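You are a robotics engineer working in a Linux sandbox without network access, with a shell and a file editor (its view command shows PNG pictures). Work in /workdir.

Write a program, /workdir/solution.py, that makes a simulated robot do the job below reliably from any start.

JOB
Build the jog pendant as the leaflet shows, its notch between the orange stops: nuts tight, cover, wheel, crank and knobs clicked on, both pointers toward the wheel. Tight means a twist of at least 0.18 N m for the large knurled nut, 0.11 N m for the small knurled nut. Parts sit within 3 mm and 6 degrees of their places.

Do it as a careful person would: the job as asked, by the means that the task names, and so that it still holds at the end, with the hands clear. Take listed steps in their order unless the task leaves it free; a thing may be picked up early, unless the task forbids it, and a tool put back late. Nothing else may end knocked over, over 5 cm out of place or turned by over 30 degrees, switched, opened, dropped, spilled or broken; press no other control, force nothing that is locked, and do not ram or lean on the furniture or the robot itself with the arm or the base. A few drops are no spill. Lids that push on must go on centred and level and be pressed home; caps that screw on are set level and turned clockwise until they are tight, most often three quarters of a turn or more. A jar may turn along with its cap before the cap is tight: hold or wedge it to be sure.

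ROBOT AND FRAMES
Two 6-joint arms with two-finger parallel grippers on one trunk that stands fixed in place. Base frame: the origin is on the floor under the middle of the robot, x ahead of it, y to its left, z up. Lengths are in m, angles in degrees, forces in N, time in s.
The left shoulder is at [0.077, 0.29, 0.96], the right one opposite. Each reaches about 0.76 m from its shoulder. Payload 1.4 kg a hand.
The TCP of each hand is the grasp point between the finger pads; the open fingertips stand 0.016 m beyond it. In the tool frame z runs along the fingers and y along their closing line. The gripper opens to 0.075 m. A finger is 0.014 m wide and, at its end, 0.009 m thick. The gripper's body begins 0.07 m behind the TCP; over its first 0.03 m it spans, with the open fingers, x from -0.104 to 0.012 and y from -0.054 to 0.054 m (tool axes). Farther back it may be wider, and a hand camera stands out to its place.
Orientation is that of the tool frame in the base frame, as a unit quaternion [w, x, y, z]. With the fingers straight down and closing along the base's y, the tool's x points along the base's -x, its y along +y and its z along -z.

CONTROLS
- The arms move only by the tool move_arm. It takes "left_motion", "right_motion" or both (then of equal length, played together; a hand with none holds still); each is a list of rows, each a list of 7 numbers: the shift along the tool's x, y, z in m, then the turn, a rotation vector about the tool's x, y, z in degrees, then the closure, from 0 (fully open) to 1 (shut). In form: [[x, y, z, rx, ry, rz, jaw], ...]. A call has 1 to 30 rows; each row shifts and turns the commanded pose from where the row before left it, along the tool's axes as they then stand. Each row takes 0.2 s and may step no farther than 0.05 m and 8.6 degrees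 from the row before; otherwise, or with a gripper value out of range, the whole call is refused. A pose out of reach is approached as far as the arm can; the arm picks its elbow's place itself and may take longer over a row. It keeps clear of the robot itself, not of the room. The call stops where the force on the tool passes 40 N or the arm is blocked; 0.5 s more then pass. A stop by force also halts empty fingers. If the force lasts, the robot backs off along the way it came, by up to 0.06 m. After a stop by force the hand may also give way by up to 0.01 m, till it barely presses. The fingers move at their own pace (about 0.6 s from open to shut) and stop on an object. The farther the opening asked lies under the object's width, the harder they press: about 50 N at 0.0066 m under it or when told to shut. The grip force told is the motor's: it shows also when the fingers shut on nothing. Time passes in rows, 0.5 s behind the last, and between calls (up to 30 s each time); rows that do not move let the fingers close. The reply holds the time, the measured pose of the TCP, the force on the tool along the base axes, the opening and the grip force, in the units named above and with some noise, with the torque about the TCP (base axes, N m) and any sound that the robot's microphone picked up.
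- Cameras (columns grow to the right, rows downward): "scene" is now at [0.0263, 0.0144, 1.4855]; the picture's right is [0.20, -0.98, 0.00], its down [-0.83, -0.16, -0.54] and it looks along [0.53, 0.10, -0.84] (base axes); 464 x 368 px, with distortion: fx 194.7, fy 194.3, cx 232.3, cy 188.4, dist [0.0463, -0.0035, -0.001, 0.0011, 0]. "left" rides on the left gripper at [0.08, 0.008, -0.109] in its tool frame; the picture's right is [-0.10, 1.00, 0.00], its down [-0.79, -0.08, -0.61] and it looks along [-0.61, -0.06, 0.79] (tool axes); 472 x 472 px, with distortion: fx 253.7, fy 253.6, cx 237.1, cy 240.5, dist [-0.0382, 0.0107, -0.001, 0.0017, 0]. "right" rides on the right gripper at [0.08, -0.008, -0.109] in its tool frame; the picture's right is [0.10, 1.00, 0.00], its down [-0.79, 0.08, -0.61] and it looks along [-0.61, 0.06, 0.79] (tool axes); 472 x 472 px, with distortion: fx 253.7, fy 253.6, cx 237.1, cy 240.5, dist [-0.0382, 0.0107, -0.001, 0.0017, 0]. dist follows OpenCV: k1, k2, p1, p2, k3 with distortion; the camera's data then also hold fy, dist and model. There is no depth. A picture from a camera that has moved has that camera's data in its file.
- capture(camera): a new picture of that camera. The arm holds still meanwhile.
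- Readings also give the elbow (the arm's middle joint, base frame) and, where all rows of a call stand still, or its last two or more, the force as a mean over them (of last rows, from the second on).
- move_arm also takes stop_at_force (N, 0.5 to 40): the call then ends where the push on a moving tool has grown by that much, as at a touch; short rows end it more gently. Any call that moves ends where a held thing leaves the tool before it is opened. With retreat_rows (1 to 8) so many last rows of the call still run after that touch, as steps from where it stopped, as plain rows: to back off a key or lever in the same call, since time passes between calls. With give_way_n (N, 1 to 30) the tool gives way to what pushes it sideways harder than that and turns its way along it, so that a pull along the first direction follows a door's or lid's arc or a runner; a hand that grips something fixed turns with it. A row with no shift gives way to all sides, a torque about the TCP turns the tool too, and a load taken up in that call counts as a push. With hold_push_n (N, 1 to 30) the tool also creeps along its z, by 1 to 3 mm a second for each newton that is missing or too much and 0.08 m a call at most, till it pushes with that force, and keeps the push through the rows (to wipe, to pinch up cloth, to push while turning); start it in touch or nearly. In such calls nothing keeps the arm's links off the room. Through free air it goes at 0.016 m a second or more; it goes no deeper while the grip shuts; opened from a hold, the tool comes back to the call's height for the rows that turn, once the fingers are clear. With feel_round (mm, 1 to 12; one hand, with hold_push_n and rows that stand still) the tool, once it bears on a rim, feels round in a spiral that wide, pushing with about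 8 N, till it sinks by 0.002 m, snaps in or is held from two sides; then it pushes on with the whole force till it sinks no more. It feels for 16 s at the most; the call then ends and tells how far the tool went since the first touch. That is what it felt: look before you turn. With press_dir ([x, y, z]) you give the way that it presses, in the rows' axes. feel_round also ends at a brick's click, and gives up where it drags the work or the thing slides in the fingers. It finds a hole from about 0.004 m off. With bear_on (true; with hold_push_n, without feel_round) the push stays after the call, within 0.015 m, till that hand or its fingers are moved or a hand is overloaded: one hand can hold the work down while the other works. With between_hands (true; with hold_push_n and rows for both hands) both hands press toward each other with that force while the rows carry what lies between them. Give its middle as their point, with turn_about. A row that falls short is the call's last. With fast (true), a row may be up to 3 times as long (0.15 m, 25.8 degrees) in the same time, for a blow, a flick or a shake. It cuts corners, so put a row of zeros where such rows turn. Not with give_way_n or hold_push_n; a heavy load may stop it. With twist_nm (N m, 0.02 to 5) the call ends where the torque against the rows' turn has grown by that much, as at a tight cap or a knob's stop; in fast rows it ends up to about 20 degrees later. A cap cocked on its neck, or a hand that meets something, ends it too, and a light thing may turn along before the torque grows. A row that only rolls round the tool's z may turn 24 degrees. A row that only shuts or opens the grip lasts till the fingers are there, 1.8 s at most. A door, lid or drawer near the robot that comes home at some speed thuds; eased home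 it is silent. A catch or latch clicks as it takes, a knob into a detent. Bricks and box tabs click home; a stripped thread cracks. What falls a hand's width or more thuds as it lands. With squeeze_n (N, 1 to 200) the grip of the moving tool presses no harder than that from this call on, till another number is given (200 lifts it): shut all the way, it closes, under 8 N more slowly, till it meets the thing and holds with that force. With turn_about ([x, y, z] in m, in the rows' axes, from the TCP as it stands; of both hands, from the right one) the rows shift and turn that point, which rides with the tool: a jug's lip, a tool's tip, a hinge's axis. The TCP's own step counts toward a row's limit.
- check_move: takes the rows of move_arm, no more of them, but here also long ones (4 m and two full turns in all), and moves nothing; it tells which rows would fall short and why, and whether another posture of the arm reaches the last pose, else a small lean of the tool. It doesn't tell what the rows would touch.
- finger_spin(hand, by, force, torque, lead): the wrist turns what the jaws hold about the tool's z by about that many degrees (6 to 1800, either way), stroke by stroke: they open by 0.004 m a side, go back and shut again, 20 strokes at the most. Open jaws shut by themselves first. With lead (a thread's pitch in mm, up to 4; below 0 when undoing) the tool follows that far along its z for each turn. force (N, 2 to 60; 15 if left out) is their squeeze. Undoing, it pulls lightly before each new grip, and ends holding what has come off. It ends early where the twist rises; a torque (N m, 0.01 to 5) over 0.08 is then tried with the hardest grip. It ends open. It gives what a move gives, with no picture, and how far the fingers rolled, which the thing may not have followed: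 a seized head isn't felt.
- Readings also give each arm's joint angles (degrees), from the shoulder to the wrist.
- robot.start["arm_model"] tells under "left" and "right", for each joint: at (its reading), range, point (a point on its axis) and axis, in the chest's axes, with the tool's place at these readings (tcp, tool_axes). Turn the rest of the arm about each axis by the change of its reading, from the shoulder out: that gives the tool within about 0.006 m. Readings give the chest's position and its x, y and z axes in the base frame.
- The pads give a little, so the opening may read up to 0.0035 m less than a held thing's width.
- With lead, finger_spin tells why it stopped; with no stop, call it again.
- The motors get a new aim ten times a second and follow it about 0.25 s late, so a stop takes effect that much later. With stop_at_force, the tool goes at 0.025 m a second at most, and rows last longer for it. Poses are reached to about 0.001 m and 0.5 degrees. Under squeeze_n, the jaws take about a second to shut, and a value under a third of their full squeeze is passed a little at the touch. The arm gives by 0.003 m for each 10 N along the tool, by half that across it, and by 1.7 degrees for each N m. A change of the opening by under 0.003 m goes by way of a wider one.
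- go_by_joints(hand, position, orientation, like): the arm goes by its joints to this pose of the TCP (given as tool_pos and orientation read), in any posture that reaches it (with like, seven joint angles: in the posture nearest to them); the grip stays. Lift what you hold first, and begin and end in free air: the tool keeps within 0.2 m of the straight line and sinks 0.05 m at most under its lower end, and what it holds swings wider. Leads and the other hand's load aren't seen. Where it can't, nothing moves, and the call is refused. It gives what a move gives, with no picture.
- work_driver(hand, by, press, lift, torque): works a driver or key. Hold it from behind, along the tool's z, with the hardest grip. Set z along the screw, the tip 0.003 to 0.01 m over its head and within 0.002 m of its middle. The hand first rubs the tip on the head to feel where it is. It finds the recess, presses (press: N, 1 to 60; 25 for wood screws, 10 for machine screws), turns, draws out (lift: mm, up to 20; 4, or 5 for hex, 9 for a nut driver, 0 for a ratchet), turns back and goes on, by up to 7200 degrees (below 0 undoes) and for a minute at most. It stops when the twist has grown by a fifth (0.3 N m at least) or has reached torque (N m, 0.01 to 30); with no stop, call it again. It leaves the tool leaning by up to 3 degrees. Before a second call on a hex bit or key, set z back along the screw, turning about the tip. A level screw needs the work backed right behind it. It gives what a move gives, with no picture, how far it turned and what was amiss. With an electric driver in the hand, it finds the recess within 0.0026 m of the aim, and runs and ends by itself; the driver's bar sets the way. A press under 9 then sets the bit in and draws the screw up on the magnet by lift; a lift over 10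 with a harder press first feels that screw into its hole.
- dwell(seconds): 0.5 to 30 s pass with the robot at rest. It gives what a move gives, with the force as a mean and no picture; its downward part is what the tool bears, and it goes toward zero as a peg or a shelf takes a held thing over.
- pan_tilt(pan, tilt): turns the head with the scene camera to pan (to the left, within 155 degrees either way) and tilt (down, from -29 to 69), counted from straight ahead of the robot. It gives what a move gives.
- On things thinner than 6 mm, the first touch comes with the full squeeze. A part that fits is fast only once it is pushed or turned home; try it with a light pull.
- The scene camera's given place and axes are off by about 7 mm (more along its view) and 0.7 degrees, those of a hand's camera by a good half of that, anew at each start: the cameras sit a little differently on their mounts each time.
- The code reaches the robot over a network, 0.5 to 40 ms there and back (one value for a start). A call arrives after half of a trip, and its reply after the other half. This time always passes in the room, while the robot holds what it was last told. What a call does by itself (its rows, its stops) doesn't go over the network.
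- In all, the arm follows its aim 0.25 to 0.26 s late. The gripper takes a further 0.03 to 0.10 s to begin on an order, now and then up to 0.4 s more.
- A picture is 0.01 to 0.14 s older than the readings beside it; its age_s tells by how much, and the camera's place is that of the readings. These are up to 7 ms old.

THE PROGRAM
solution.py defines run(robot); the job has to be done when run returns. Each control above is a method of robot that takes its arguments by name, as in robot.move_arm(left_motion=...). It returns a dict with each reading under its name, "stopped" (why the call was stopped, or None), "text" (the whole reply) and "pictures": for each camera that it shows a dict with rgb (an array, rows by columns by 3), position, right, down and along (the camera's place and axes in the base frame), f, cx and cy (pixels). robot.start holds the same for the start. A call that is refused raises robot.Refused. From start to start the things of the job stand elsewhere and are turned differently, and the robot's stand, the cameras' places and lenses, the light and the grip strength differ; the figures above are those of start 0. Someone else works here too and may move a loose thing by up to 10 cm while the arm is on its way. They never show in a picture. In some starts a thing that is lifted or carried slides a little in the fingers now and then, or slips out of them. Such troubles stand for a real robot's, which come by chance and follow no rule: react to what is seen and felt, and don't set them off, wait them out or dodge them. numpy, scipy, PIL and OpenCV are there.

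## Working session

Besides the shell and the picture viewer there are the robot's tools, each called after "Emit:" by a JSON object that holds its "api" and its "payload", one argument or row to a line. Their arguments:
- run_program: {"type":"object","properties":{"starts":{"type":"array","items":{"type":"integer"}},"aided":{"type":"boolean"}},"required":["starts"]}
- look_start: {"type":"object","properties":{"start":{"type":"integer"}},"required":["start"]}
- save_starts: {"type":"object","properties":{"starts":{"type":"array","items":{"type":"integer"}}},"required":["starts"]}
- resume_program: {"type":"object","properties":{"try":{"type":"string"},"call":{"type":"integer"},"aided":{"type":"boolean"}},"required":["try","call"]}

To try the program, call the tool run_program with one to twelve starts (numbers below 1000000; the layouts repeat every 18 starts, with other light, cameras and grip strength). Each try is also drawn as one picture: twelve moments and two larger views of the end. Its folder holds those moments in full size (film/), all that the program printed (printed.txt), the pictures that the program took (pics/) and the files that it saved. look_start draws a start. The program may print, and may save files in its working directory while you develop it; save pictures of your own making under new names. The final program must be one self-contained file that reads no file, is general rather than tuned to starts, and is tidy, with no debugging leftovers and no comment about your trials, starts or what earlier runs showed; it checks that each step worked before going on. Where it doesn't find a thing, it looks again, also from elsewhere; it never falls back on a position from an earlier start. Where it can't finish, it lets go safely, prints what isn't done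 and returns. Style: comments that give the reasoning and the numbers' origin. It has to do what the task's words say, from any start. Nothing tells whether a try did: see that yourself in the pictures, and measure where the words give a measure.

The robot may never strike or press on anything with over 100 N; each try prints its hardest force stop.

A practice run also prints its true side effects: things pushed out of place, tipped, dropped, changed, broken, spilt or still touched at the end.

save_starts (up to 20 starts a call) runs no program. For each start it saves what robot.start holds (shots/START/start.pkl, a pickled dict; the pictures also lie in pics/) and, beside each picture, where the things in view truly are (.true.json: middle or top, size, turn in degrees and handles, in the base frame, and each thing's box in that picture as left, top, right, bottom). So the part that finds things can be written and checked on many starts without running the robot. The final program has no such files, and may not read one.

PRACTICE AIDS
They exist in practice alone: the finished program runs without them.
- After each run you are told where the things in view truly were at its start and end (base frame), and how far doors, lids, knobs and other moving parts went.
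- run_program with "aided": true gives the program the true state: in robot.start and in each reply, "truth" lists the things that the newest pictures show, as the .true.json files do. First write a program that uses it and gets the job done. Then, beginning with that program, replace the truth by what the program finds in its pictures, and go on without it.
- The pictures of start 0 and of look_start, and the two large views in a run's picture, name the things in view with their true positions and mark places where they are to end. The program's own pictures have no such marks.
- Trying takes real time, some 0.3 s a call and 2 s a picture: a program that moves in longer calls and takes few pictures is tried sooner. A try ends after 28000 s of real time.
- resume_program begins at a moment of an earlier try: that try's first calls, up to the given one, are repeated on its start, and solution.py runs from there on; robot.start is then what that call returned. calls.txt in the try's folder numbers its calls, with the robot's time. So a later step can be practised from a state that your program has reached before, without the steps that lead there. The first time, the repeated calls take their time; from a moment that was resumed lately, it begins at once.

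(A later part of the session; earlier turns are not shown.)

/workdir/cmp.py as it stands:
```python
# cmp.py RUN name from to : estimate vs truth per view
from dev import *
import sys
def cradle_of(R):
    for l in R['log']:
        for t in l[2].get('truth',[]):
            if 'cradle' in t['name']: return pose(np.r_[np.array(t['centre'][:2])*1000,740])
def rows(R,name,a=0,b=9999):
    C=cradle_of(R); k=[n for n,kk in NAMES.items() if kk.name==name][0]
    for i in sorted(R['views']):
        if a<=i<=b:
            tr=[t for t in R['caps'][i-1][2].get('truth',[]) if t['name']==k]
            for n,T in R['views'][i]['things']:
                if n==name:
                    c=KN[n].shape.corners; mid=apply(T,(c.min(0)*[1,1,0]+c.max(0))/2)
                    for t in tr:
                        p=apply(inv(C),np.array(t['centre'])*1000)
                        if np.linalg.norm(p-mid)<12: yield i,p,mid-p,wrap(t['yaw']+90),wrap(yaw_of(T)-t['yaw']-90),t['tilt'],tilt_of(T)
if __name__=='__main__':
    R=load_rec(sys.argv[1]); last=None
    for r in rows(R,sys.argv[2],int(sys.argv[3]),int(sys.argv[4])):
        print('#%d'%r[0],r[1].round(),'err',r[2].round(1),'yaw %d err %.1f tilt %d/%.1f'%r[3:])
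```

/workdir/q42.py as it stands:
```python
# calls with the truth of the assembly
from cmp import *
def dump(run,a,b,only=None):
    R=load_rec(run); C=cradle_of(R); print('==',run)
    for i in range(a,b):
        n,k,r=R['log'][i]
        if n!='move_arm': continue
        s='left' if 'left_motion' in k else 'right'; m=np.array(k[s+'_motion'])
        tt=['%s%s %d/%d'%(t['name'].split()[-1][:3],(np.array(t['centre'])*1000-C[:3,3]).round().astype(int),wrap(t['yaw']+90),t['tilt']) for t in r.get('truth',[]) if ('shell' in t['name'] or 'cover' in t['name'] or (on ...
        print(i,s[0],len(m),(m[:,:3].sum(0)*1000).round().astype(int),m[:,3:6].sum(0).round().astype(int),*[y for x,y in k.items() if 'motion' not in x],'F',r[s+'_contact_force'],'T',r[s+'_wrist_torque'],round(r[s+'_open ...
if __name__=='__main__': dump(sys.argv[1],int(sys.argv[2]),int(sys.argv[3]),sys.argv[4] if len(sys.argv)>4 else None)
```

```bash
cd /workdir && sed -n 1385,1500p runs/036_start40/log.txt | cut -c1-200; python3 q42.py 036_start40 1100 1200 wheel | cut -c1-220
```

```text
1104 1834s hold 0.59 0.59 [0.0 0.1 -0.2 -0.2 -0.1 0.4] open 44.20 #355
1104 1834s trued hand wheel [-0.5]
1104 1834s offset True [46.0 -0.5 60.2]
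1104 1834s   descend 16 [1.0 0.9 -0.3 0.2 -0.3 0.5]
1106 1836s look left off=[-0.5 0.1 -1.2 0.2 0.0 0.0] q=0.62 n=1012
1106 1836s look  #356
1106 1836s hold 0.58 0.57 [0.0 0.1 -0.0 -0.2 -0.1 0.3] open 44.20 #356
1106 1836s trued hand wheel [-0.1]
1106 1836s offset True [46.0 -0.6 60.2]
1106 1836s   descend 12 [-0.3 0.5 0.5 -0.0 0.1 0.3]
1109 1840s look left off=[-0.3 0.3 -1.1 0.3 -0.0 -0.0] q=0.61 n=995
1109 1840s look  #357
1109 1840s hold 0.56 0.56 [-0.0 -0.0 -0.1 0.1 -0.4 0.3] open 44.20 #357
1109 1840s trued hand wheel [0.3]
1109 1840s offset True [46.1 -0.6 60.2]
1111 1841s look left off=[0.1 1.3 -0.9 0.3 0.0 0.1] q=0.59 n=991
1111 1841s look  #358
1111 1841s hold 0.55 0.55 [-0.0 0.0 -0.1 -0.1 -0.2 0.4] open 44.20 #358
1111 1841s trued hand wheel [-0.1]
1111 1841s offset True [46.2 -0.6 60.2]
1111 1841s landed wheel 1 [-0.3 -0.0 -1.1 -0.0 0.2 0.1] 3.00 aim [0.0 -0.0] home 0.96 stand 0.56
1122 1852s pressed 11 15.70
1128 1864s look left off=[-0.9 -0.7 -0.2 0.2 -0.4 -0.2] q=0.61 n=988
1128 1864s look  #359
1128 1864s hold 0.58 0.56 [0.0 0.1 -0.7 -0.0 -1.9 0.3] open 44.30 #359
1128 1864s trued hand wheel [-0.3]
1128 1864s offset True [46.4 -0.5 60.2]
1130 1866s look left off=[-0.4 0.0 -0.4 0.3 -0.3 -0.1] q=0.63 n=1002
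1130 1866s look  #360
1130 1866s hold 0.59 0.57 [0.0 0.1 -0.7 0.0 -1.8 0.2] open 44.30 #360
1130 1866s trued hand wheel [-0.4]
1130 1866s offset True [46.6 -0.5 60.2]
1130 1866s landed wheel 2 [-0.9 -0.7 -1.3 -0.7 -0.0 1.0] 1.80 aim [0.2 0.1] home 0.97 stand 0.52
1134 1870s   >> move_arm heard: pop
1141 1877s pressed 11 14.80
1147 1888s look left off=[-1.0 0.1 -0.6 0.6 -0.4 0.0] q=0.57 n=995
1147 1888s look  #361
1147 1888s hold 0.58 0.55 [0.0 0.1 -0.6 0.1 -1.8 0.1] open 44.30 #361
1147 1888s trued hand wheel [0.1]
1147 1888s offset True [46.7 -0.4 60.2]
1149 1889s look left off=[-1.1 -0.2 -0.8 0.4 -0.4 0.0] q=0.57 n=987
1149 1889s look  #362
1149 1889s hold 0.58 0.56 [0.0 0.0 -0.7 0.1 -1.8 0.1] open 44.30 #362
1149 1889s trued hand wheel [0.0]
1149 1889s offset True [46.7 -0.4 60.2]
1149 1889s landed wheel 3 [-1.3 -0.4 -1.5 -0.7 -0.3 0.6] 1.20 aim [0.3 0.2] home 0.97 stand 0.66
1160 1900s pressed 11 14.90
1166 1911s look left off=[-0.5 0.6 -1.1 -0.1 -0.2 -0.0] q=0.57 n=1012
1166 1911s look  #363
1166 1911s hold 0.59 0.56 [0.0 0.1 -0.6 0.1 -1.6 0.2] open 44.30 #363
1166 1911s trued hand wheel [-0.3]
1166 1911s offset True [46.7 -0.4 60.2]
1168 1912s look left off=[-0.8 -0.0 -0.5 0.4 -0.4 0.1] q=0.55 n=992
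1168 1912s look  #364
1168 1912s hold 0.59 0.57 [0.0 0.1 -0.5 0.0 -1.5 0.1] open 44.30 #364
1168 1912s trued hand wheel [-0.2]
1168 1912s offset True [46.7 -0.5 60.2]
1168 1912s landed wheel 4 [-1.4 -0.5 -1.8 -0.2 -0.4 0.7] 2.60 aim [0.5 0.3] home 0.96 stand 0.83
1179 1923s pressed 11 14.70
1180 1926s TROUBLE the wheel does not go into its place
1189 1949s look left off=[-0.0 -0.0 0.0 -0.0 0.0 -0.0] q=0.23 n=906
1189 1949s look  #365
1189 1949s hold 0.63 0.60 [0.1 0.1 -0.7 0.2 -1.3 -0.0] open 44.30 #365
1189 1949s trued hand wheel [-0.6]
1198 1964s   >> move_arm stopped in row 5 (left hand): the held thing left the tool; the commanded pose is now the measured one
1198 1964s TROUBLE the left arm was stopped: stopped in row 5 (left hand): the held thing left the tool; the commanded pose is now the measured one
1206 1980s look right off=[-0.0 -0.0 -0.0 0.0 -0.0 -0.0] q=0.23 n=1429
1206 1980s look  #366
1206 1980s   descend 30 [2.4 0.8 2.3 -0.1 -0.1 -0.1]
1208 1982s look right off=[-0.0 -0.0 -0.0 -0.0 0.0 0.0] q=0.22 n=1410
1208 1982s look  #367
1208 1982s   descend 22 [1.5 0.7 -1.0 0.0 -0.3 -0.1]
1210 1984s look right off=[-0.0 -0.0 -0.0 0.0 0.0 0.0] q=0.24 n=1380
1210 1984s look  #368
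1210 1984s   descend 22 [-0.4 0.1 0.1 0.0 -0.3 0.0]
1218 2002s look right off=[-0.0 -0.0 -0.0 0.0 -0.0 0.0] q=0.23 n=1437
1218 2002s look  #369
1218 2002s   descend 30 [2.0 -0.2 2.5 0.2 -0.5 -0.3]
1220 2004s look right off=[-0.0 -0.0 -0.0 0.0 -0.0 -0.0] q=0.24 n=1407
1220 2004s look  #370
1220 2004s   descend 22 [-1.5 1.2 -0.4 -0.1 0.3 0.3]
1222 2006s look right off=[-0.0 -0.0 -0.0 0.0 -0.0 -0.0] q=0.24 n=1394
1222 2006s look  #371
1222 2006s   descend 22 [-0.1 0.2 0.5 -0.2 0.3 0.2]
1231 2028s look left off=[-0.0 0.0 0.0 -0.0 -0.0 -0.0] q=0.25 n=1218
1231 2028s look  #372
1231 2028s   descend 30 [0.1 -0.4 -2.5 0.2 0.2 0.0]
1233 2030s look left off=[-0.0 0.0 0.0 0.0 -0.0 -0.0] q=0.28 n=1103
1233 2030s look  #373
1233 2030s   descend 22 [0.0 0.1 1.6 -0.4 -0.3 -0.1]
1242 2047s look left off=[-0.0 0.0 0.0 0.0 0.0 0.0] q=0.19 n=859
1242 2047s look  #374
1242 2047s   descend 30 [-0.9 -0.7 -0.1 -0.0 0.4 -0.0]
1244 2049s look left off=[-0.0 0.0 0.0 0.0 -0.0 -0.0] q=0.14 n=827
1244 2049s look  #375
1244 2049s   descend 22 [-0.8 0.4 -0.4 0.2 0.1 0.0]
1246 2052s look left off=[-0.0 0.0 0.0 0.0 0.0 0.0] q=0.15 n=835
1246 2052s look  #376
1246 2052s   descend 22 [1.0 0.1 1.4 0.1 -0.1 0.1]
1248 2054s look left off=[-0.0 0.0 0.0 -0.0 0.0 0.0] q=0.14 n=820
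1248 2054s look  #377
1248 2054s   descend 22 [1.8 -0.3 1.5 -0.0 -0.2 0.1]
1250 2055s look left off=[-0.0 0.0 0.0 -0.0 -0.0 -0.0] q=0.12 n=833
1250 2055s look  #378
1250 2055s   descend 22 [0.9 -0.8 -0.2 -0.0 -0.2 0.0]
1252 2057s look left off=[-0.0 0.0 0.0 0.0 0.0 0.0] q=0.16 n=814
1252 2057s look  #379
1252 2057s   descend 22 [0.6 -0.3 1.0 -0.1 0.1 0.1]
1255 2063s TROUBLE a part has sprung off and does not click on again
1262 2079s look right off=[-0.0 -0.0 -0.0 0.0 0.0 0.0] q=0.28 n=1450
1262 2079s look  #380
1262 2079s   descend 30 [-0.1 1.2 1.2 -0.1 0.2 0.4]
1264 2081s look right off=[-0.0 -0.0 -0.0 0.0 -0.0 -0.0] q=0.27 n=1394
1264 2081s look  #381
1264 2081s   descend 22 [0.2 -0.5 -0.1 -0.0 0.1 -0.0]
1271 2095s look right off=[-0.0 -0.0 -0.0 0.0 -0.0 -0.0] q=0.25 n=1447
== 036_start40
1100 l 5 [ 0 -1  7] [0 0 0] F [-2.2, 1.6, 0.3] T [-0.01, 0.01, -0.03] 44.2 she[ 0  0 23] 0/0 cov[ 0  0 39] -1/0 whe[42 -3 97] -1/0  
1101 l 5 [-2  0  8] [0 0 0] F [-2.8, 0.3, 0.2] T [0.04, -0.01, 0.0] 44.2 she[ 0  0 23] 0/0 cov[ 0  0 39] -1/0 whe[43 -3 89] -1/0  
1103 l 4 [2 1 8] [0 1 1] F [-1.8, 1.6, 0.8] T [0.02, 0.04, 0.03] 44.2 she[ 0  0 23] 0/0 cov[ 0  0 39] -1/0 whe[45 -2 83] -2/0  
1105 l 2 [0 0 4] [0 0 0] F [-6.6, 6.0, 0.1] T [-0.02, -0.03, 0.0] 44.2 she[ 0  0 23] 0/0 cov[ 0  0 39] -1/0 whe[47 -1 78] -2/0  
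1107 l 7 [-1  0  6] [0 0 0] F [-3.1, 1.5, 0.4] T [0.01, 0.01, 0.03] 44.2 she[ 0  0 23] 0/0 cov[ 0  0 39] -1/0 whe[46 -1 71] -2/1  
1108 l 4 [-2  0  8] [0 0 0] F [0.2, -1.5, 1.5] T [-0.01, 0.1, -0.03] 44.2 she[ 0  0 23] 0/0 cov[ 0  0 39] -1/0 whe[47 -1 68] -2/0  
1110 l 2 [-1  0  3] [0 0 0] F [5.9, -6.3, 3.0] T [0.02, 0.11, 0.01] 44.2 she[ 0  0 23] 0/0 cov[ 0  0 39] -1/0 whe[47 -1 67] -2/0  
1112 l 2 [-1  0  4] [0 0 0] F [0.1, -1.4, 5.5] T [-0.17, 0.24, -0.01] 44.2 she[ 0  0 23] 0/0 cov[ 0  0 39] -1/0 whe[46 -1 67] -2/0  
1113 l 2 [-1  0  4] [0 0 0] F [1.7, -1.5, 5.3] T [-0.21, 0.27, -0.02] 44.2 she[ 0  0 23] 0/0 cov[ 0  0 39] -1/0 whe[46 -1 67] -1/0  
1114 l 2 [-1  0  4] [0 0 0] F [1.9, -2.6, 7.7] T [-0.19, 0.31, -0.05] 44.2 she[ 0  0 23] 0/0 cov[ 0  0 39] 0/0 whe[46 -1 66] -1/0  
1115 l 2 [-1  0  4] [0 0 0] F [2.3, -3.5, 8.9] T [-0.15, 0.28, -0.01] 44.2 she[ 0  0 23] 0/0 cov[ 0  0 39] 0/0 whe[46 -1 66] -1/0  
1116 l 2 [-1  0  4] [0 0 0] F [1.7, -3.7, 10.2] T [-0.14, 0.28, -0.02] 44.2 she[ 0  0 23] 0/0 cov[ 0  0 39] 0/0 whe[46 -1 66] -1/0  
1117 l 2 [-1  0  4] [0 0 0] F [1.4, -4.3, 11.7] T [-0.13, 0.3, 0.0] 44.2 she[ 0  0 23] 0/0 cov[ 0  0 39] 0/0 whe[46 -1 66] -1/0  
1118 l 2 [-1  0  4] [0 0 0] F [-1.9, -3.3, 11.8] T [0.08, 0.52, 0.09] 44.2 she[ 0  0 23] 0/0 cov[ 0  0 39] 0/0 whe[46  0 66] -1/0  
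1119 l 2 [-1  0  4] [0 0 0] F [-5.8, 1.5, 10.3] T [0.03, 0.45, 0.09] 44.2 she[ 0  0 23] 0/0 cov[ 0  0 39] 0/0 whe[46  0 66] -1/0  
1120 l 2 [-1  0  4] [0 0 0] F [-2.2, -1.7, 13.3] T [0.14, 0.52, 0.07] 44.3 she[ 0  0 23] 0/0 cov[ 0  0 39] 0/0 whe[46  0 66] -1/0  
1121 l 2 [-1  0  4] [0 0 0] F [-5.8, 1.7, 14.4] T [0.02, 0.42, 0.08] 44.3 she[ 0  0 23] 0/0 cov[ 0  0 39] 0/0 whe[46 -1 66] -1/0  
1122 l 2 [-1  0  4] [0 0 0] F [-4.3, -0.1, 15.7] T [-0.05, 0.37, 0.01] 44.3 she[ 0  0 23] 0/0 cov[ 0  0 38] 0/0 whe[47 -1 66] -1/0  
1123 l 13 [  9   0 -43] [0 0 0] F [-3.7, 1.5, 1.1] T [0.14, -0.23, 0.05] 44.3 she[ 1  0 24] 0/1 cov[ 1  0 39] 0/1 whe[47  0 67] -1/1  
1124 l 10 [  5   0 -24] [0 0 0] F [-4.3, 4.8, -4.8] T [0.0, -0.2, 0.02] 44.3 she[-1  0 28] 0/2 cov[-1  0 44] 0/2 whe[46  0 70] -1/2  
1125 l 4 [-1  0  5] [0 0 0] F [2.8, -1.6, -1.7] T [0.01, -0.15, 0.0] 44.3 she[ 0  0 26] 0/2 cov[ 0  0 42] 0/2 whe[47  0 68] -1/2  
1126 l 7 [-1  0  7] [0 0 0] F [-3.2, 2.7, -2.7] T [0.08, -0.17, 0.06] 44.3 she[ 0  0 26] 0/2 cov[ 1  0 42] 0/2 whe[48  0 68] -1/2  
1127 l 4 [-2  0  8] [0 0 0] F [-3.9, 1.8, 0.5] T [0.11, -0.17, 0.03] 44.3 she[ 1  0 26] 0/2 cov[ 1  0 41] 0/2 whe[48  0 68] -1/2  
1129 l 2 [-1  0  3] [0 0 0] F [-0.5, -0.8, 1.8] T [0.1, -0.07, 0.05] 44.3 she[ 1  0 26] 0/2 cov[ 1  0 41] 0/2 whe[48  0 68] -1/2  
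1131 l 2 [-1  0  4] [0 0 0] F [-0.6, -2.0, 3.3] T [0.14, -0.09, 0.0] 44.3 she[ 1  0 25] 0/2 cov[ 1  0 41] 0/2 whe[48  0 67] -1/2  
1132 l 2 [-1  0  4] [0 0 0] F [0.2, -2.6, 5.5] T [0.06, -0.1, 0.02] 44.3 she[ 1  0 25] 0/1 cov[ 1  0 40] 0/1 whe[48  0 67] -1/1  
1133 l 2 [-1  0  4] [0 0 0] F [-2.7, -0.9, 5.1] T [-0.02, -0.17, -0.01] 44.3 she[ 1  0 25] 0/1 cov[ 1  0 40] 0/1 whe[48  0 67] -1/1  
1134 l 2 [-1  0  4] [0 0 0] F [-1.1, -1.9, 7.7] T [0.0, 0.0, 0.02] 44.3 she[ 1  0 23] 0/0 cov[ 2  0 40] 0/1 whe[48  0 67] -1/1 pop 
1135 l 2 [-1  0  4] [0 0 0] F [-0.1, -2.4, 7.2] T [-0.04, 0.05, -0.02] 44.3 she[ 1  0 23] 0/0 cov[ 2  0 40] 0/1 whe[48  0 67] -1/1  
1136 l 2 [-1  0  4] [0 0 0] F [-4.8, 1.8, 7.9] T [-0.08, 0.07, -0.01] 44.3 she[ 1  0 23] 0/0 cov[ 2  0 40] 0/1 whe[48  0 67] -1/1  
1137 l 2 [-1  0  4] [0 0 0] F [-4.6, 0.0, 9.3] T [-0.06, 0.13, -0.02] 44.3 she[ 1  0 23] 0/0 cov[ 2  0 39] 0/1 whe[48  0 67] -1/1  
1138 l 2 [-1  0  4] [0 0 0] F [-4.5, -0.3, 11.3] T [-0.07, 0.15, -0.04] 44.3 she[ 1  0 23] 0/0 cov[ 2  0 39] 0/1 whe[48  0 67] -1/1  
1139 l 2 [-1  0  4] [0 0 0] F [-7.9, 4.1, 12.2] T [-0.05, 0.18, -0.04] 44.3 she[ 1  0 23] 0/0 cov[ 2  0 39] 0/1 whe[48  0 67] -1/1  
1140 l 2 [-1  0  4] [0 0 0] F [-4.4, -1.7, 13.9] T [-0.13, 0.19, -0.05] 44.3 she[ 1  0 23] 0/0 cov[ 2  0 39] 0/1 whe[48  0 67] -1/1  
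1141 l 2 [-1  0  4] [0 0 0] F [-5.6, -0.3, 14.8] T [-0.19, 0.2, -0.08] 44.3 she[ 1  0 23] 0/0 cov[ 2  0 39] 0/0 whe[48 -1 67] -1/0  
1142 l 13 [  9   0 -43] [0 0 0] F [-2.1, 0.3, 2.1] T [0.12, -0.08, 0.07] 44.3 she[ 1  0 23] 0/0 cov[ 1  0 40] 0/1 whe[48  0 67] -1/1  
1143 l 10 [  5   0 -24] [0 0 0] F [-1.1, 1.2, -3.3] T [0.0, -0.11, 0.02] 44.3 she[ 1  0 23] 0/0 cov[ 1  0 48] 0/2 whe[48  0 74] -1/2  
1144 l 4 [-1  0  5] [ 0  0 -1] F [1.7, -2.6, -0.5] T [0.05, -0.02, -0.03] 44.3 she[ 1  0 23] 0/0 cov[ 1 -1 48] 0/3 whe[48  0 74] -1/3  
1145 l 7 [-1  0  7] [0 0 0] F [-3.7, 2.2, -1.4] T [0.04, -0.08, 0.02] 44.3 she[ 1  0 23] 0/0 cov[ 2 -1 45] 0/2 whe[49  0 71] -1/3  
1146 l 4 [-2  0  8] [0 0 0] F [0.5, -1.2, 1.2] T [0.04, 0.02, 0.04] 44.3 she[ 1  0 23] 0/0 cov[ 2 -1 42] 0/2 whe[49  0 68] -1/3  
1148 l 2 [-1  0  3] [0 0 0] F [0.8, -2.0, 1.2] T [0.05, -0.08, -0.02] 44.3 she[ 1  0 23] 0/0 cov[ 2  0 42] 0/2 whe[49  0 68] -1/2  
1150 l 2 [-1  0  4] [0 0 0] F [1.0, -2.5, 5.0] T [0.17, 0.04, -0.07] 44.3 she[ 1  0 23] 0/0 cov[ 2  0 41] 0/2 whe[49  0 68] -1/2  
1151 l 2 [-1  0  4] [0 0 0] F [4.7, -6.7, 3.4] T [0.14, 0.01, -0.03] 44.3 she[ 1  0 23] 0/0 cov[ 2  0 41] 0/2 whe[48  0 67] -1/2  
1152 l 2 [-1  0  4] [0 0 0] F [-1.8, -2.4, 6.0] T [0.08, -0.07, 0.0] 44.3 she[ 1  0 23] 0/0 cov[ 2  0 40] 0/2 whe[48  0 67] -1/2  
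1153 l 2 [-1  0  4] [0 0 0] F [-1.1, -2.7, 6.0] T [0.02, -0.03, -0.03] 44.3 she[ 1  0 23] 0/0 cov[ 2  0 40] 0/1 whe[48  0 67] -1/1  
1154 l 2 [-1  0  4] [0 0 0] F [-2.1, -2.1, 6.7] T [0.07, 0.03, -0.02] 44.3 she[ 1  0 23] 0/0 cov[ 2  0 40] 0/1 whe[48  0 67] -1/1  
1155 l 2 [-1  0  4] [0 0 0] F [-3.4, 0.4, 7.9] T [0.05, -0.02, -0.07] 44.3 she[ 1  0 23] 0/0 cov[ 2  0 40] 0/1 whe[48  0 67] -1/1  
1156 l 2 [-1  0  4] [0 0 0] F [0.4, -4.1, 9.1] T [0.03, 0.1, -0.05] 44.3 she[ 1  0 23] 0/0 cov[ 2  0 40] 0/1 whe[48  0 67] -1/1  
1157 l 2 [-1  0  4] [0 0 0] F [-1.8, -1.9, 10.1] T [-0.04, 0.09, -0.03] 44.3 she[ 1  0 23] 0/0 cov[ 2  0 40] 0/1 whe[48  0 67] -1/1  
1158 l 2 [-1  0  4] [0 0 0] F [-6.3, 1.2, 11.4] T [-0.06, 0.12, -0.05] 44.3 she[ 1  0 23] 0/0 cov[ 2  0 39] 0/1 whe[48  0 67] -1/1  
1159 l 2 [-1  0  4] [0 0 0] F [-4.1, -1.4, 12.8] T [-0.16, 0.17, -0.07] 44.3 she[ 1  0 23] 0/0 cov[ 2  0 39] 0/1 whe[48  0 67] -1/1  
1160 l 2 [-1  0  4] [0 0 0] F [-4.3, -0.4, 14.9] T [-0.22, 0.18, -0.09] 44.3 she[ 1  0 23] 0/0 cov[ 2  0 39] 0/1 whe[48  0 67] -1/1  
1161 l 13 [  9   1 -43] [0 0 0] F [-3.9, 1.5, 0.5] T [0.07, -0.09, 0.02] 44.3 she[ 1  0 23] 0/0 cov[ 1 -1 41] 0/2 whe[48  0 68] -1/2  
1162 l 10 [  5   0 -24] [0 0 0] F [-1.8, 1.0, -2.9] T [0.02, -0.1, 0.03] 44.3 she[ 1 -1 23] 0/0 cov[ 3 -1 52] 0/3 whe[50  0 78] -1/3  
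1163 l 4 [-1  0  5] [0 0 0] F [7.2, -8.0, -1.6] T [0.12, -0.02, -0.06] 44.3 she[ 1 -1 23] 0/0 cov[ 2 -1 49] 0/3 whe[49  0 74] -1/3  
1164 l 7 [-1  0  7] [0 0 0] F [3.7, -3.4, 0.2] T [0.09, -0.01, -0.02] 44.3 she[ 1 -1 23] 0/0 cov[ 2 -1 48] 0/3 whe[49  0 74] -1/3  
1165 l 4 [-2  0  8] [0 0 0] F [6.5, -8.4, 1.6] T [0.07, 0.07, 0.04] 44.3 she[ 1 -1 23] 0/0 cov[ 2 -1 42] 0/3 whe[49  0 68] -1/3  
1167 l 2 [-1  0  3] [0 0 0] F [-1.8, -0.4, 2.6] T [0.05, -0.11, -0.03] 44.3 she[ 1 -1 23] 0/0 cov[ 2 -1 42] 0/2 whe[49  0 68] -1/2  
1169 l 2 [-1  0  4] [0 0 0] F [-0.8, -2.0, 3.4] T [0.06, -0.07, -0.06] 44.3 she[ 1 -1 23] 0/0 cov[ 2 -1 42] 0/2 whe[49  0 68] -1/2  
1170 l 2 [-1  0  4] [0 0 0] F [1.2, -2.3, 4.4] T [0.12, 0.0, -0.01] 44.3 she[ 1 -1 23] 0/0 cov[ 2  0 41] 0/2 whe[49  0 68] -1/2  
1171 l 2 [-1  0  4] [0 0 0] F [-3.3, 0.5, 4.8] T [0.11, -0.05, -0.02] 44.3 she[ 1 -1 23] 0/0 cov[ 2  0 41] 0/2 whe[48  0 67] -1/2  
1172 l 2 [-1  0  4] [0 0 0] F [-3.9, 2.5, 5.8] T [0.08, -0.04, 0.01] 44.3 she[ 1 -1 23] 0/0 cov[ 2  0 40] 0/1 whe[48  0 67] -1/1  
1173 l 2 [-1  0  4] [0 0 0] F [-1.0, -1.6, 7.3] T [0.02, 0.01, -0.02] 44.3 she[ 1 -1 23] 0/0 cov[ 2 -1 40] 0/1 whe[48  0 67] -1/1  
1174 l 2 [-1  0  4] [0 0 0] F [-3.1, -0.6, 7.7] T [0.11, 0.05, -0.03] 44.3 she[ 1 -1 23] 0/0 cov[ 2 -1 40] 0/1 whe[48  0 67] -1/1  
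1175 l 2 [-1  0  4] [0 0 0] F [-3.5, -1.5, 9.7] T [0.1, 0.02, -0.05] 44.3 she[ 1 -1 23] 0/0 cov[ 2 -1 40] 0/1 whe[48  0 67] -1/1  
1176 l 2 [-1  0  4] [0 0 0] F [-2.5, -2.2, 10.6] T [0.03, 0.11, -0.03] 44.3 she[ 1 -1 23] 0/0 cov[ 2 -1 40] 0/1 whe[48  0 67] -1/1  
1177 l 2 [-1  0  4] [0 0 0] F [-3.0, -1.3, 11.8] T [-0.03, 0.15, -0.03] 44.3 she[ 1 -1 23] 0/0 cov[ 2 -1 39] 0/1 whe[48 -1 67] -1/1  
1178 l 2 [-1  0  4] [0 0 0] F [-2.9, -1.3, 13.1] T [-0.15, 0.17, -0.09] 44.3 she[ 1 -1 23] 0/0 cov[ 2 -1 39] 0/1 whe[48 -1 67] -1/1  
1179 l 2 [-1  0  4] [0 0 0] F [-3.7, -1.2, 14.7] T [-0.2, 0.16, -0.07] 44.3 she[ 1 -1 23] 0/0 cov[ 2 -1 39] 0/1 whe[48 -1 67] -1/1  
1180 l 13 [  9   1 -43] [0 0 0] F [-1.5, -0.1, 1.2] T [0.11, -0.03, 0.04] 44.3 she[ 1 -1 23] 0/0 cov[ 1 -1 42] 0/2 whe[48  0 68] -1/2  
1181 l 10 [  5   1 -25] [0 0 0] F [-3.9, 3.5, -2.2] T [0.03, -0.09, 0.01] 44.3 she[ 1 -1 23] 0/0 cov[ 4 -2 53] 0/2 whe[51 -1 79] -1/3  
1182 l 5 [  4   0 -11] [2 0 0] F [-5.5, 5.5, -1.6] T [-0.01, -0.08, 0.0] 44.3 she[ 1 -1 23] 0/0 cov[ 8 -4 70] 0/3 whe[56 -3 96] -1/3  
1183 l 5 [-3 -8  0] [0 0 0] F [3.8, -3.6, -0.9] T [0.01, -0.04, -0.02] 44.3 she[ 1 -1 23] 0/0 cov[ 0  3 64] 0/3 whe[47  4 89] -1/3  
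1184 l 30 [ 57 -43  -1] [  15   -1 -210] F [3.2, -0.9, -1.6] T [0.01, 0.04, -0.03] 44.3 she[ 1 -1 23] 0/0 cov[ 15 125  69] -150/2 whe[-25 101  96] -151/2  
1185 l 1 [0 0 0] [ 0  0 -1] F [-0.6, 0.6, -1.8] T [-0.01, -0.02, 0.03] 44.3 she[ 1 -1 23] 0/0 cov[ 14 127  71] -149/2 whe[-26 101  98] -150/2  
1186 l 7 [-13   0  77] [0 0 0] F [-1.3, 0.5, 2.9] T [-0.06, 0.1, -0.02] 44.3 she[ 1 -1 23] 0/0 cov[ 18 122   8] -149/1 whe[-22  98  35] -150/1  
1187 l 5 [-4  2 13] [0 0 0] F [-0.6, 1.7, 7.7] T [0.11, 0.4, -0.12] 44.3 she[ 1 -1 23] 0/0 cov[ 18 122   7] -149/0 whe[-21  98  35] -149/0  
1188 l 5 [-4  2 11] [ 0 -1  0] F [-1.7, 1.6, 12.7] T [0.37, 0.32, 0.04] 44.3 she[ 1 -1 23] 0/0 cov[ 18 121   7] -149/0 whe[-21  98  35] -149/0  
1190 l 6 [-3  0 14] [0 0 0] F [-3.9, 4.4, 19.5] T [0.37, 0.4, 0.02] 44.3 she[ 1 -1 23] 0/0 cov[ 18 121   6] -149/0 whe[-21  97  34] -149/0  
1191 l 2 [-1  0  4] [0 0 0] F [-4.5, 4.3, 20.0] T [0.32, 0.23, 0.08] 44.3 she[ 1 -1 23] 0/0 cov[ 18 121   6] -148/0 whe[-21  97  34] -149/0  
1192 l 6 [  3  -1 -14] [0 1 0] F [-1.1, 1.8, 14.7] T [0.32, 0.36, -0.09] 44.3 she[ 1 -1 23] 0/0 cov[ 18 121   6] -148/0 whe[-21  97  34] -149/0  
1193 l 1 [0 0 0] [0 0 0] F [-0.8, 2.3, 8.9] T [0.2, -0.26, 0.08] 54.6 she[ 1 -1 23] 0/0 cov[ 22 119   6] -147/0 whe[-16  94  34] -148/0  
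1194 l 6 [  3   0 -15] [0 0 0] F [2.2, 0.5, 1.7] T [0.08, -0.02, -0.05] 54.9 she[ 1 -1 23] 0/0 cov[ 22 119   6] -147/0 whe[-16  94  34] -148/0  
1195 r 1 [0 0 0] [0 0 0] 200 F [-0.1, -0.2, -0.8] T [-0.01, -0.01, 0.02] 62.3 she[ 1 -1 23] 0/0 cov[ 22 119   6] -147/0 whe[-16  94  34] -148/0  
1196 r 1 [0 0 0] [0 0 0] 200 F [0.2, -0.8, -0.2] T [-0.01, 0.0, 0.01] 0.2 she[ 1 -1 23] 0/0 cov[ 22 119   6] -147/0 whe[-16  94  34] -148/0  
1197 l 5 [ 0 -4 -1] [ 1 -1  1] F [0.2, 0.1, 0.9] T [-0.06, 0.06, -0.01] 54.9 she[ 1 -1 23] 0/0 cov[ 22 119   6] -147/0 whe[-16  94  34] -148/0  
1198 l 5 [  5  -1 -24] [0 1 0] F [0.5, 0.2, 1.3] T [-0.01, 0.05, -0.07] 54.1 she[ 1 -1 23] 0/0 cov[ 17 121   6] -148/0 whe[-21  96  34] -148/0  stopped in row 5 (le
1199 l 1 [0 0 0] [0 0 0] 200 F [1.3, -0.3, 0.2] T [0.0, 0.06, -0.01] 62.3 she[ 1 -1 23] 0/0 cov[ 17 121   6] -148/0 whe[-21  96  34] -148/0  
```

```bash
cd /workdir && grep -n "heard" runs/036_start40/log.txt | cut -c1-160; cat src/e_arm.py | sed -n 1,110p; cat q42.py
```

```text
717: 507  811s   >> move_arm heard: snap
1418:1134 1870s   >> move_arm heard: pop


# ---------------------------------------------------------------------------
# The arms.
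# ---------------------------------------------------------------------------

DOWN = np.diag([-1.0, 1.0, -1.0])     # fingers straight down, closing along the base's y
FULL_OPENING = 75.0
TIP = 17.3      # the fingertips touch 1.3 mm beyond the 16 mm of their outline


class Trouble(Exception):
    """A step cannot be done the way it was tried."""


class Bump(Trouble):
    """The arm met something in what was taken for free air."""


def hand_pose(p, yaw=0.0, lean=0.0):
    """A tool pose with the fingers down, turned by yaw, their tips leaning away from the camera."""
    return pose(p, rot(Z * yaw) @ rot(-Y * lean) @ DOWN)


def finger_shape(side):
    """One finger (inner face at y = 0) in the tool's frame, with the edges of its outline."""
    def mirrored(*points):
        return [(x, side * y, z) for x, y, z in points]
    s = Shape()
    inner = mirrored((5.4, 0.1, 16), (-5.4, 0.1, 16), (-16.95, 0, 3), (-42.3, 1.7, -25))
    outer = mirrored((5.4, 0.1, 16), (5.4, 2.85, 16), (5.7, 7.55, -11.3), (5.85, 21.5, -45))
    for chain in (inner, outer):
        for a, b in zip(chain, chain[1:]):
            s.line(a, b)
    s.solid(inner[:3] + outer[1:3] + mirrored((-5.4, 2.85, 16), (5.7, 0, -11.3), (-30, 0.5, -11.3), (-30, 7.5, -11.3)))
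    s.solid(mirrored(*[(x, y, z) for z, back, thick in ((-11.3, -30, 7.55), (-70, -83, 32))
                       for x in (5.9, back) for y in (0.5, thick)]))
    return s


FINGERS = {side: finger_shape(side) for side in (-1, 1)}
PALM = Shape()
PALM.box(-104, 13, -75, 75, -140, -58, edges=False)


def fingers_at(opening):
    return [(FINGERS[side], pose(Y * side * opening / 2)) for side in FINGERS]


@functools.lru_cache(maxsize=None)
def finger_points(opening):
    """Points on the fingers, close together near the tips."""
    points = []
    # To the touch a finger is bulkier than it looks: a stack of blocks, each given by its end, back and thickness.
    for end, back, thick in ((TIP, -7, 9), (5, -34, 11), (-11, -62, 20), (-40, -90, 30)):
        xs, ys = (np.linspace(a, b, int((b - a) / (5.5 - end / 7) + 1.5)) for a, b in ((back, 7), (0, thick)))
        for (x, y), side in itertools.product(itertools.product(xs, ys), (-1, 1)):
            rim = x in xs[[0, -1]] and y in ys[[0, -1]]
            points += [(x, side * (opening / 2 + y), end - up) for up in ((0, 4, 8) if rim else (0,))]
    return np.array(points)


WRIST = vec(-45, 0, -166)     # where the last two joints' axes meet, by the arm's model
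BODY = np.vstack([grid(np.linspace(-104, 12, 11), np.linspace(-54, 54, 10), [-70]),
                  grid((-104, -60), (-65, 0, 65), (-100, -130))])
# What has to stay off the walls besides the fingers: the gripper's body, the camera and the wrist.
BULK = np.vstack([BODY, grid((35, 60, 80, 100), (-35, 0, 35), (-100, -135)),
                  [WRIST + (x, y, z) for x, y in ((60, 0), (-60, 0), (0, 60), (0, -60)) for z in (0, -75)]])
# What may meet things on the bench besides the fingers. The camera's housing is not told, so it is taken large.
UNDERSIDE = np.vstack([BODY, grid(np.linspace(20, 108, 9), np.linspace(-40, 40, 8), [-93]),
                       grid([108], np.linspace(-40, 40, 8), (-105, -117, -129, -141))])


def hand_points(opening):
    return np.vstack([UNDERSIDE, finger_points(round(opening))])


class Link:
    """The robot, with its newest readings."""

    def __init__(self, robot):
        self.robot, self.state = robot, dict(robot.start)
        self.snaps = self.pops = 0      # how often a part was heard to click on, and to spring off

    def call(self, name, **arguments):
        try:
            reply = getattr(self.robot, name)(**arguments)
        except self.robot.Refused as refusal:
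            raise Trouble(f"{name} was refused: {refusal}") from None
        self.state.update(reply)
        heard = str(reply.get("heard"))
        self.snaps, self.pops = self.snaps + heard.count("snap"), self.pops + heard.count("pop")
        return reply


def told_camera(picture):
    return pose(1000 * vec(*picture["position"]),
                Rotation.from_matrix(np.array([picture[k] for k in ("right", "down", "along")]).T).as_matrix())


class Arm:
    """One arm, commanded in true poses of the cradle's frame.

    The readings are off by several degrees, which is modelled as an offset for each joint and a shift
    of the arm's foot. Both are fitted to pictures that show the cradle.
    """

    JOINTS = [0, 1, 3, 4, 5, 6]       # the third of the seven readings is a dummy
    # The first joint and the foot also take up the error in the first guess of the cradle's pose.
    ERROR_SPREAD = vec(5, 1, 1, 4, 4, 5, 40, 40, 30)
# calls with the truth of the assembly
from cmp import *
def dump(run,a,b,only=None):
    R=load_rec(run); C=cradle_of(R); print('==',run)
    for i in range(a,b):
        n,k,r=R['log'][i]
        if n!='move_arm': continue
        s='left' if 'left_motion' in k else 'right'; m=np.array(k[s+'_motion'])
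        tt=['%s%s %d/%d'%(t['name'].split()[-1][:3],(np.array(t['centre'])*1000-C[:3,3]).round().astype(int),wrap(t['yaw']+90),t['tilt']) for t in r.get('truth',[]) if ('shell' in t['name'] or 'cover' in t['name'] or (only and only in t['name'] and t['centre'][2]>.77))]
        print(i,s[0],len(m),(m[:,:3].sum(0)*1000).round().astype(int),m[:,3:6].sum(0).round().astype(int),*[y for x,y in k.items() if 'motion' not in x],'F',r[s+'_contact_force'],'T',r[s+'_wrist_torque'],round(r[s+'_opening']*1000,1),*tt,r.get('heard') or '',(r['stopped'] or '')[:20])
if __name__=='__main__': dump(sys.argv[1],int(sys.argv[2]),int(sys.argv[3]),sys.argv[4] if len(sys.argv)>4 else None)
```

```bash
cd /workdir && sed -n 110,350p src/e_arm.py
```

```text
    ERROR_SPREAD = vec(5, 1, 1, 4, 4, 5, 40, 40, 30)
    PLAY = vec(0.15, 0.1, 0.12, 0.3, 0.3, 0.3, 0.5, 0.5, 0.5)     # what no such model explains

    def __init__(self, link, side):
        self.link, self.side = link, side
        model, chest = link.state["arm_model"][side], 1000 * vec(*link.state["chest position"])
        self.zero, self.range = (np.array(model[k], float)[self.JOINTS] for k in ("at", "range"))
        self.pivots = 1000 * np.array(model["point"])[self.JOINTS] + chest
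        self.axes = unit(np.array(model["axis"], float)[self.JOINTS])
        self.home = pose(1000 * vec(*model["tcp"]) + chest,
                         Rotation.from_matrix(np.array(model["tool_axes"]).T).as_matrix())
        self.mount = inv(self.home) @ told_camera(link.state["pictures"][side])
        self.base = pose()            # the robot's frame in the cradle's
        self.drift = pose()           # what the newest picture adds to the model, good near where it was taken
        self.forget()
        self.command = self.joints()  # the joint angles of the pose last asked for, from which rows count
        self.span = FULL_OPENING      # the opening last asked for
        self.held, self.hold = None, None     # the thing in the fingers, and its pose in the tool's frame
        self.width = None             # the width it was gripped at; None once it has slipped out
        self.bend = 25.0              # the least bend of the elbow

    def forget(self):
        """Know nothing of the errors."""
        self.errors, self.doubt, self.sightings = np.zeros(9), np.diag(self.ERROR_SPREAD ** 2), []

    def read(self, name):
        return self.link.state[f"{self.side}_{name}"]

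    def joints(self):
        return np.array(self.read("joint angles"), float)[self.JOINTS]

    def opening(self):
        return 1000 * self.read("opening")

    @property
    def shoulder(self):
        return apply(self.base, self.pivots[0] + self.errors[6:])

    def bearing(self, point):
        """The yaw of the line from the shoulder to the point."""
        return np.degrees(np.arctan2(*(point - self.shoulder)[1::-1]))

    def chain(self, q):
        """The tool's pose at these joint angles, with the joints' axes and pivots, in the robot's frame."""
        T, axes, pivots = np.eye(4), [], []
        for axis, pivot, angle in zip(self.axes, self.pivots, q - self.zero):
            axes.append(T[:3, :3] @ axis)
            pivots.append(T[:3, :3] @ pivot + T[:3, 3])
            R = rot(axis * angle)
            T = T @ pose(pivot - R @ pivot, R)
        return T @ self.home, np.array(axes), np.array(pivots)

    def model(self, q):
        """The modelled tool pose, and how each error would move what rides with it at the cradle's origin."""
        T, axes, pivots = self.chain(q + self.errors[:6])
        foot = self.base @ pose(self.errors[6:])
        axes, pivots = axes @ foot[:3, :3].T, apply(foot, pivots)
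        return foot @ T, np.block([[np.radians(cross(pivots, axes)).T, foot[:3, :3]], [axes.T, np.zeros((3, 3))]])

    def tool(self):
        return self.drift @ self.model(self.joints())[0]

    def solve(self, T, margin=3.0, leeway=0.0, bend=0.0):
        """The joint readings that put the tool truly at T (but for leeway in its roll), or None if out of reach."""
        low, high = self.range[:, 0] + margin, self.range[:, 1] - margin
        # A nearly straight elbow sags and answers badly; one bent by 150 degrees brings the hand against the body.
        low[2], high[2] = max(bend, self.bend + 2 * margin), 143 - margin
        goal, weights = inv(self.drift @ self.base @ pose(self.errors[6:])) @ T, vec(1, 1, 1, 5, 5, 5)
        out = goal[:3, 3] - 150 * goal[:3, 2] - self.pivots[0]
        q, last = vec(self.axes[0, 2] * np.degrees(np.arctan2(out[1], out[0])), 45, 70, 50, 90, 0), np.inf
        for k in range(30):
            now, axes, pivots = self.chain(q + self.errors[:6])
            miss = gap(goal, now) * weights
            size = np.linalg.norm(miss)
            if size < 0.02:
                roll = wrap(q[5])
                q[5] = np.clip(roll, low[5], high[5])
                return q if abs(roll - q[5]) <= leeway else None
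            if k > 8 and size > 0.9 * last:
                break
            J = np.vstack([np.radians(cross(axes, now[:3, 3] - pivots)).T, axes.T]) * weights[:, None]
            step, last = np.linalg.solve(J.T @ J + 0.01 * np.eye(6), J.T @ miss), size
            q = q + step * min(1.0, 45 / np.abs(step).max())
            q[:5] = np.clip(q[:5], low[:5], high[:5])
        return None

    def uncertainty(self):
        """The covariance of the pose in which the cradle will appear to the camera."""
        J = self.model(self.joints())[1]
        return J @ (self.doubt + np.diag((2 * self.PLAY) ** 2)) @ J.T

    def learn(self, cradle, information):
        """Refit the errors with one more sighting: the cradle's pose in the tool's frame."""
        self.sightings.append((self.joints(), cradle, np.linalg.inv(information / 4 + spread(*[50] * 6))))
        for _ in range(3):
            H = np.diag(1 / self.ERROR_SPREAD ** 2)
            g = -H @ self.errors
            for q, seen, covariance in self.sightings:
                T, J = self.model(q)
                miss, W = gap(pose(), T @ seen), np.linalg.inv(covariance + J * self.PLAY ** 2 @ J.T)
                if len(self.sightings) > 4:
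                    W /= 1 + miss @ W @ miss / 30
                H, g = H + J.T @ W @ J, g + J.T @ W @ miss
            self.errors = self.errors + np.linalg.solve(H, g)
        self.doubt = np.linalg.inv(H)

    def view(self):
        picture = self.link.call("capture", camera=self.side)["pictures"][self.side]
        parts = fingers_at(self.opening()) + [(PALM, pose())]
        return View(picture, self.tool() @ self.mount, [(shape, inv(self.mount) @ T) for shape, T in parts])

    def measure_mount(self):
        """Correct the camera's place on the gripper, which is told to only 4 mm, by the fingers' outlines."""
        information = spread(6, 6, 6, 0.25, 0.25, 0.25)
        for span in (FULL_OPENING, 45, 20):
            self.jaws(span)
            view, tool, fingers = self.view(), self.tool(), fingers_at(span)
            nearer = unit(view.eye - tool[:3, 3])
            starts = best_matches([view], fingers, [shifted(tool, nearer * d) for d in range(-18, 19, 3)], 14,
                                  gripper=False, axes=view.cam)
            fit = max((fit_edges([view], fingers, T, information, reach=6, mean=tool, gripper=False) for T in starts[:4]),
                      key=lambda fit: fit.support)
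            if fit.support > 0.5:
                self.mount, information = inv(fit.T) @ view.cam, information + fit.information / 4
            dbg("mount", self.side, self.mount[:3, 3], fit.support, quiet=True)
        self.jaws(FULL_OPENING)

    def row(self, step=None):
        step = pose() if step is None else step
        return [float(v) for v in (*step[:3, 3] / 1000, *rotvec(step[:3, :3]), 1 - self.span / FULL_OPENING)]

    def send(self, rows, **options):
        """Play the rows; returns why the arm stopped early, or None."""
        for k in range(0, len(rows), 30):
            reply = self.link.call("move_arm", **{f"{self.side}_motion": rows[k:k + 30]}, **options)
            if reply["stopped"]:
                self.command = self.joints()
                self.width = None if "left the tool" in reply["stopped"] else self.width
                if "force" in reply["stopped"] and self.command[2] < 42:
                    # The straighter the arm, the more its joints' friction passes for a force on the tool.
                    self.bend = np.clip(self.command[2] + 3, self.bend, 38)
                return reply["stopped"]
            if "out of reach" in reply["text"]:
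                self.settle()
                return "out of reach"
            if "leant on" in reply["text"] and not options:
                return "it leant on something"
        return None

    def settle(self):
        """Command the pose that is read, so that it is known again what the rows count from."""
        with contextlib.suppress(Trouble):      # if that is refused, the last command stands
            joints = self.joints()
            self.link.call("go_by_joints", hand=self.side, position=list(self.read("tool_pos")),
                           orientation=list(self.read("orientation")), like=list(self.read("joint angles")))
            self.command = joints

    def rows_between(self, start, target, pace):
        """Rows from one set of joint angles to another: straight, turning the way the joints allow, easing in and out."""
        turns = [self.chain(start + t * (target - start))[0] for t in np.linspace(0, 1, 7)]
        a, b = turns[0][:3, 3], turns[-1][:3, 3]
        turn = 6 * max(np.linalg.norm(gap(u, v)[3:]) for u, v in zip(turns, turns[1:]))
        count = int(max(np.linalg.norm(b - a) / pace, turn / min(8.0, pace / 2.5)) - 0.2) + 1
        speeds = np.ones(count) if pace < 4 else np.r_[0.3, 0.7, np.ones(count - 1), 0.6, 0.3, 0.1]
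        path = []
        for t in np.r_[0, np.cumsum(speeds) / speeds.sum()]:
            T, p = self.chain(start + t * (target - start))[0], a + t * (b - a)
            # The fingers stand 45 mm off the wrist's axis, so a turn on the spot can take the wrist out of reach.
            straight, by_joints = ((point - self.pivots[0]) * (1, 1, 0) for point in (p, T[:3, 3]))
            excess = max(0.0, np.linalg.norm(straight) - np.linalg.norm(by_joints)) * (turn > 10)
            path.append(pose(p - excess * unit(straight), T[:3, :3]))
        return [self.row(inv(u) @ v) for u, v in zip(path, path[1:])]

    def within_reach(self, goal, most=120, bend=0.0):
        """The pose, drawn toward the middle of the arm's reach as far as needed, with its joint angles."""
        inward = (self.shoulder - goal[:3, 3]) * (1, 1, 0)
        inward = unit(inward) * np.sign(np.linalg.norm(inward) - 350)
        for pull in np.arange(0, np.sqrt(most), 0.7) ** 2:
            q = self.solve(shifted(goal, inward * pull), 0.5, 8, bend)
            if q is not None:
                return shifted(goal, inward * pull), q
        raise Trouble(f"the {self.side} arm cannot reach {np.round(goal[:3, 3])}")

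    def aimed(self):
        """Where the tool would come to rest in free air under the present command."""
        return self.drift @ self.model(self.command)[0]

    def follow(self, poses, pace, **options):
        """Play rows through the true poses."""
        rows = []
        for goal in poses:
            target = self.within_reach(goal, 12)[1]
            rows += self.rows_between(self.command, target, pace)
            self.command = target
        stopped = self.send(rows, **options)
        if stopped:
            raise (Trouble if "left the tool" in stopped else Bump)(f"the {self.side} arm was stopped: {stopped}")

    def trace(self, poses, **options):
        """Rows through the true poses without easing; returns why the arm stopped early, or None."""
        rows = []
        for goal in poses:
            target = self.within_reach(goal, 12)[1]
            a, b = self.chain(self.command)[0], self.chain(target)[0]
            step = gap(b, a)
            count = int(np.linalg.norm(step[3:]) / (25 if options.get("fast") else 8.55)) + 1
            path = [nudged(a, step * k / count) for k in range(count + 1)]
            rows += [self.row(inv(u) @ v) for u, v in zip(path, path[1:])]
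            self.command = target
        return self.send(rows, **options)

    def move(self, goal, pace=35.0):
        """Move through free air. Friction leaves the arm a millimetre or two off; more than that is mended."""
        for _ in range(3):
            self.follow([goal], pace)
            off = np.linalg.norm(gap(self.tool(), self.aimed())[:3])
            self.command = self.command + (0.3 if off < 6 else 1.0) * (self.joints() - self.command)
            if off < 6:
                return

    def creep(self, *steps, about=None, pace=2.5):
        """Shift (and turn) the command slowly, step by step: only then does the arm keep to within a millimetre of it."""
        poses, about = [self.aimed()], pose() if about is None else about
        for step in steps:
            poses.append(nudged(poses[-1] @ about, np.r_[step, np.zeros(6 - len(step))]) @ inv(about))
        self.follow(poses[1:], pace)

    def push(self):
        """The force with which the hand bears down, good to 1.5 N."""
        return self.read("contact_force")[2]

    def twist(self):
        """The torque with which the wrist turns clockwise; friction alone accounts for up to 0.1 N m."""
        return self.read("wrist_torque")[2]

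    def grips(self):
        return self.span == 0 and self.width is not None and self.opening() > self.width / 2 - 1.5

    def jaws(self, span, **options):
        self.span = float(np.clip(span, 0, FULL_OPENING))
        return self.send([self.row()], **options)
```

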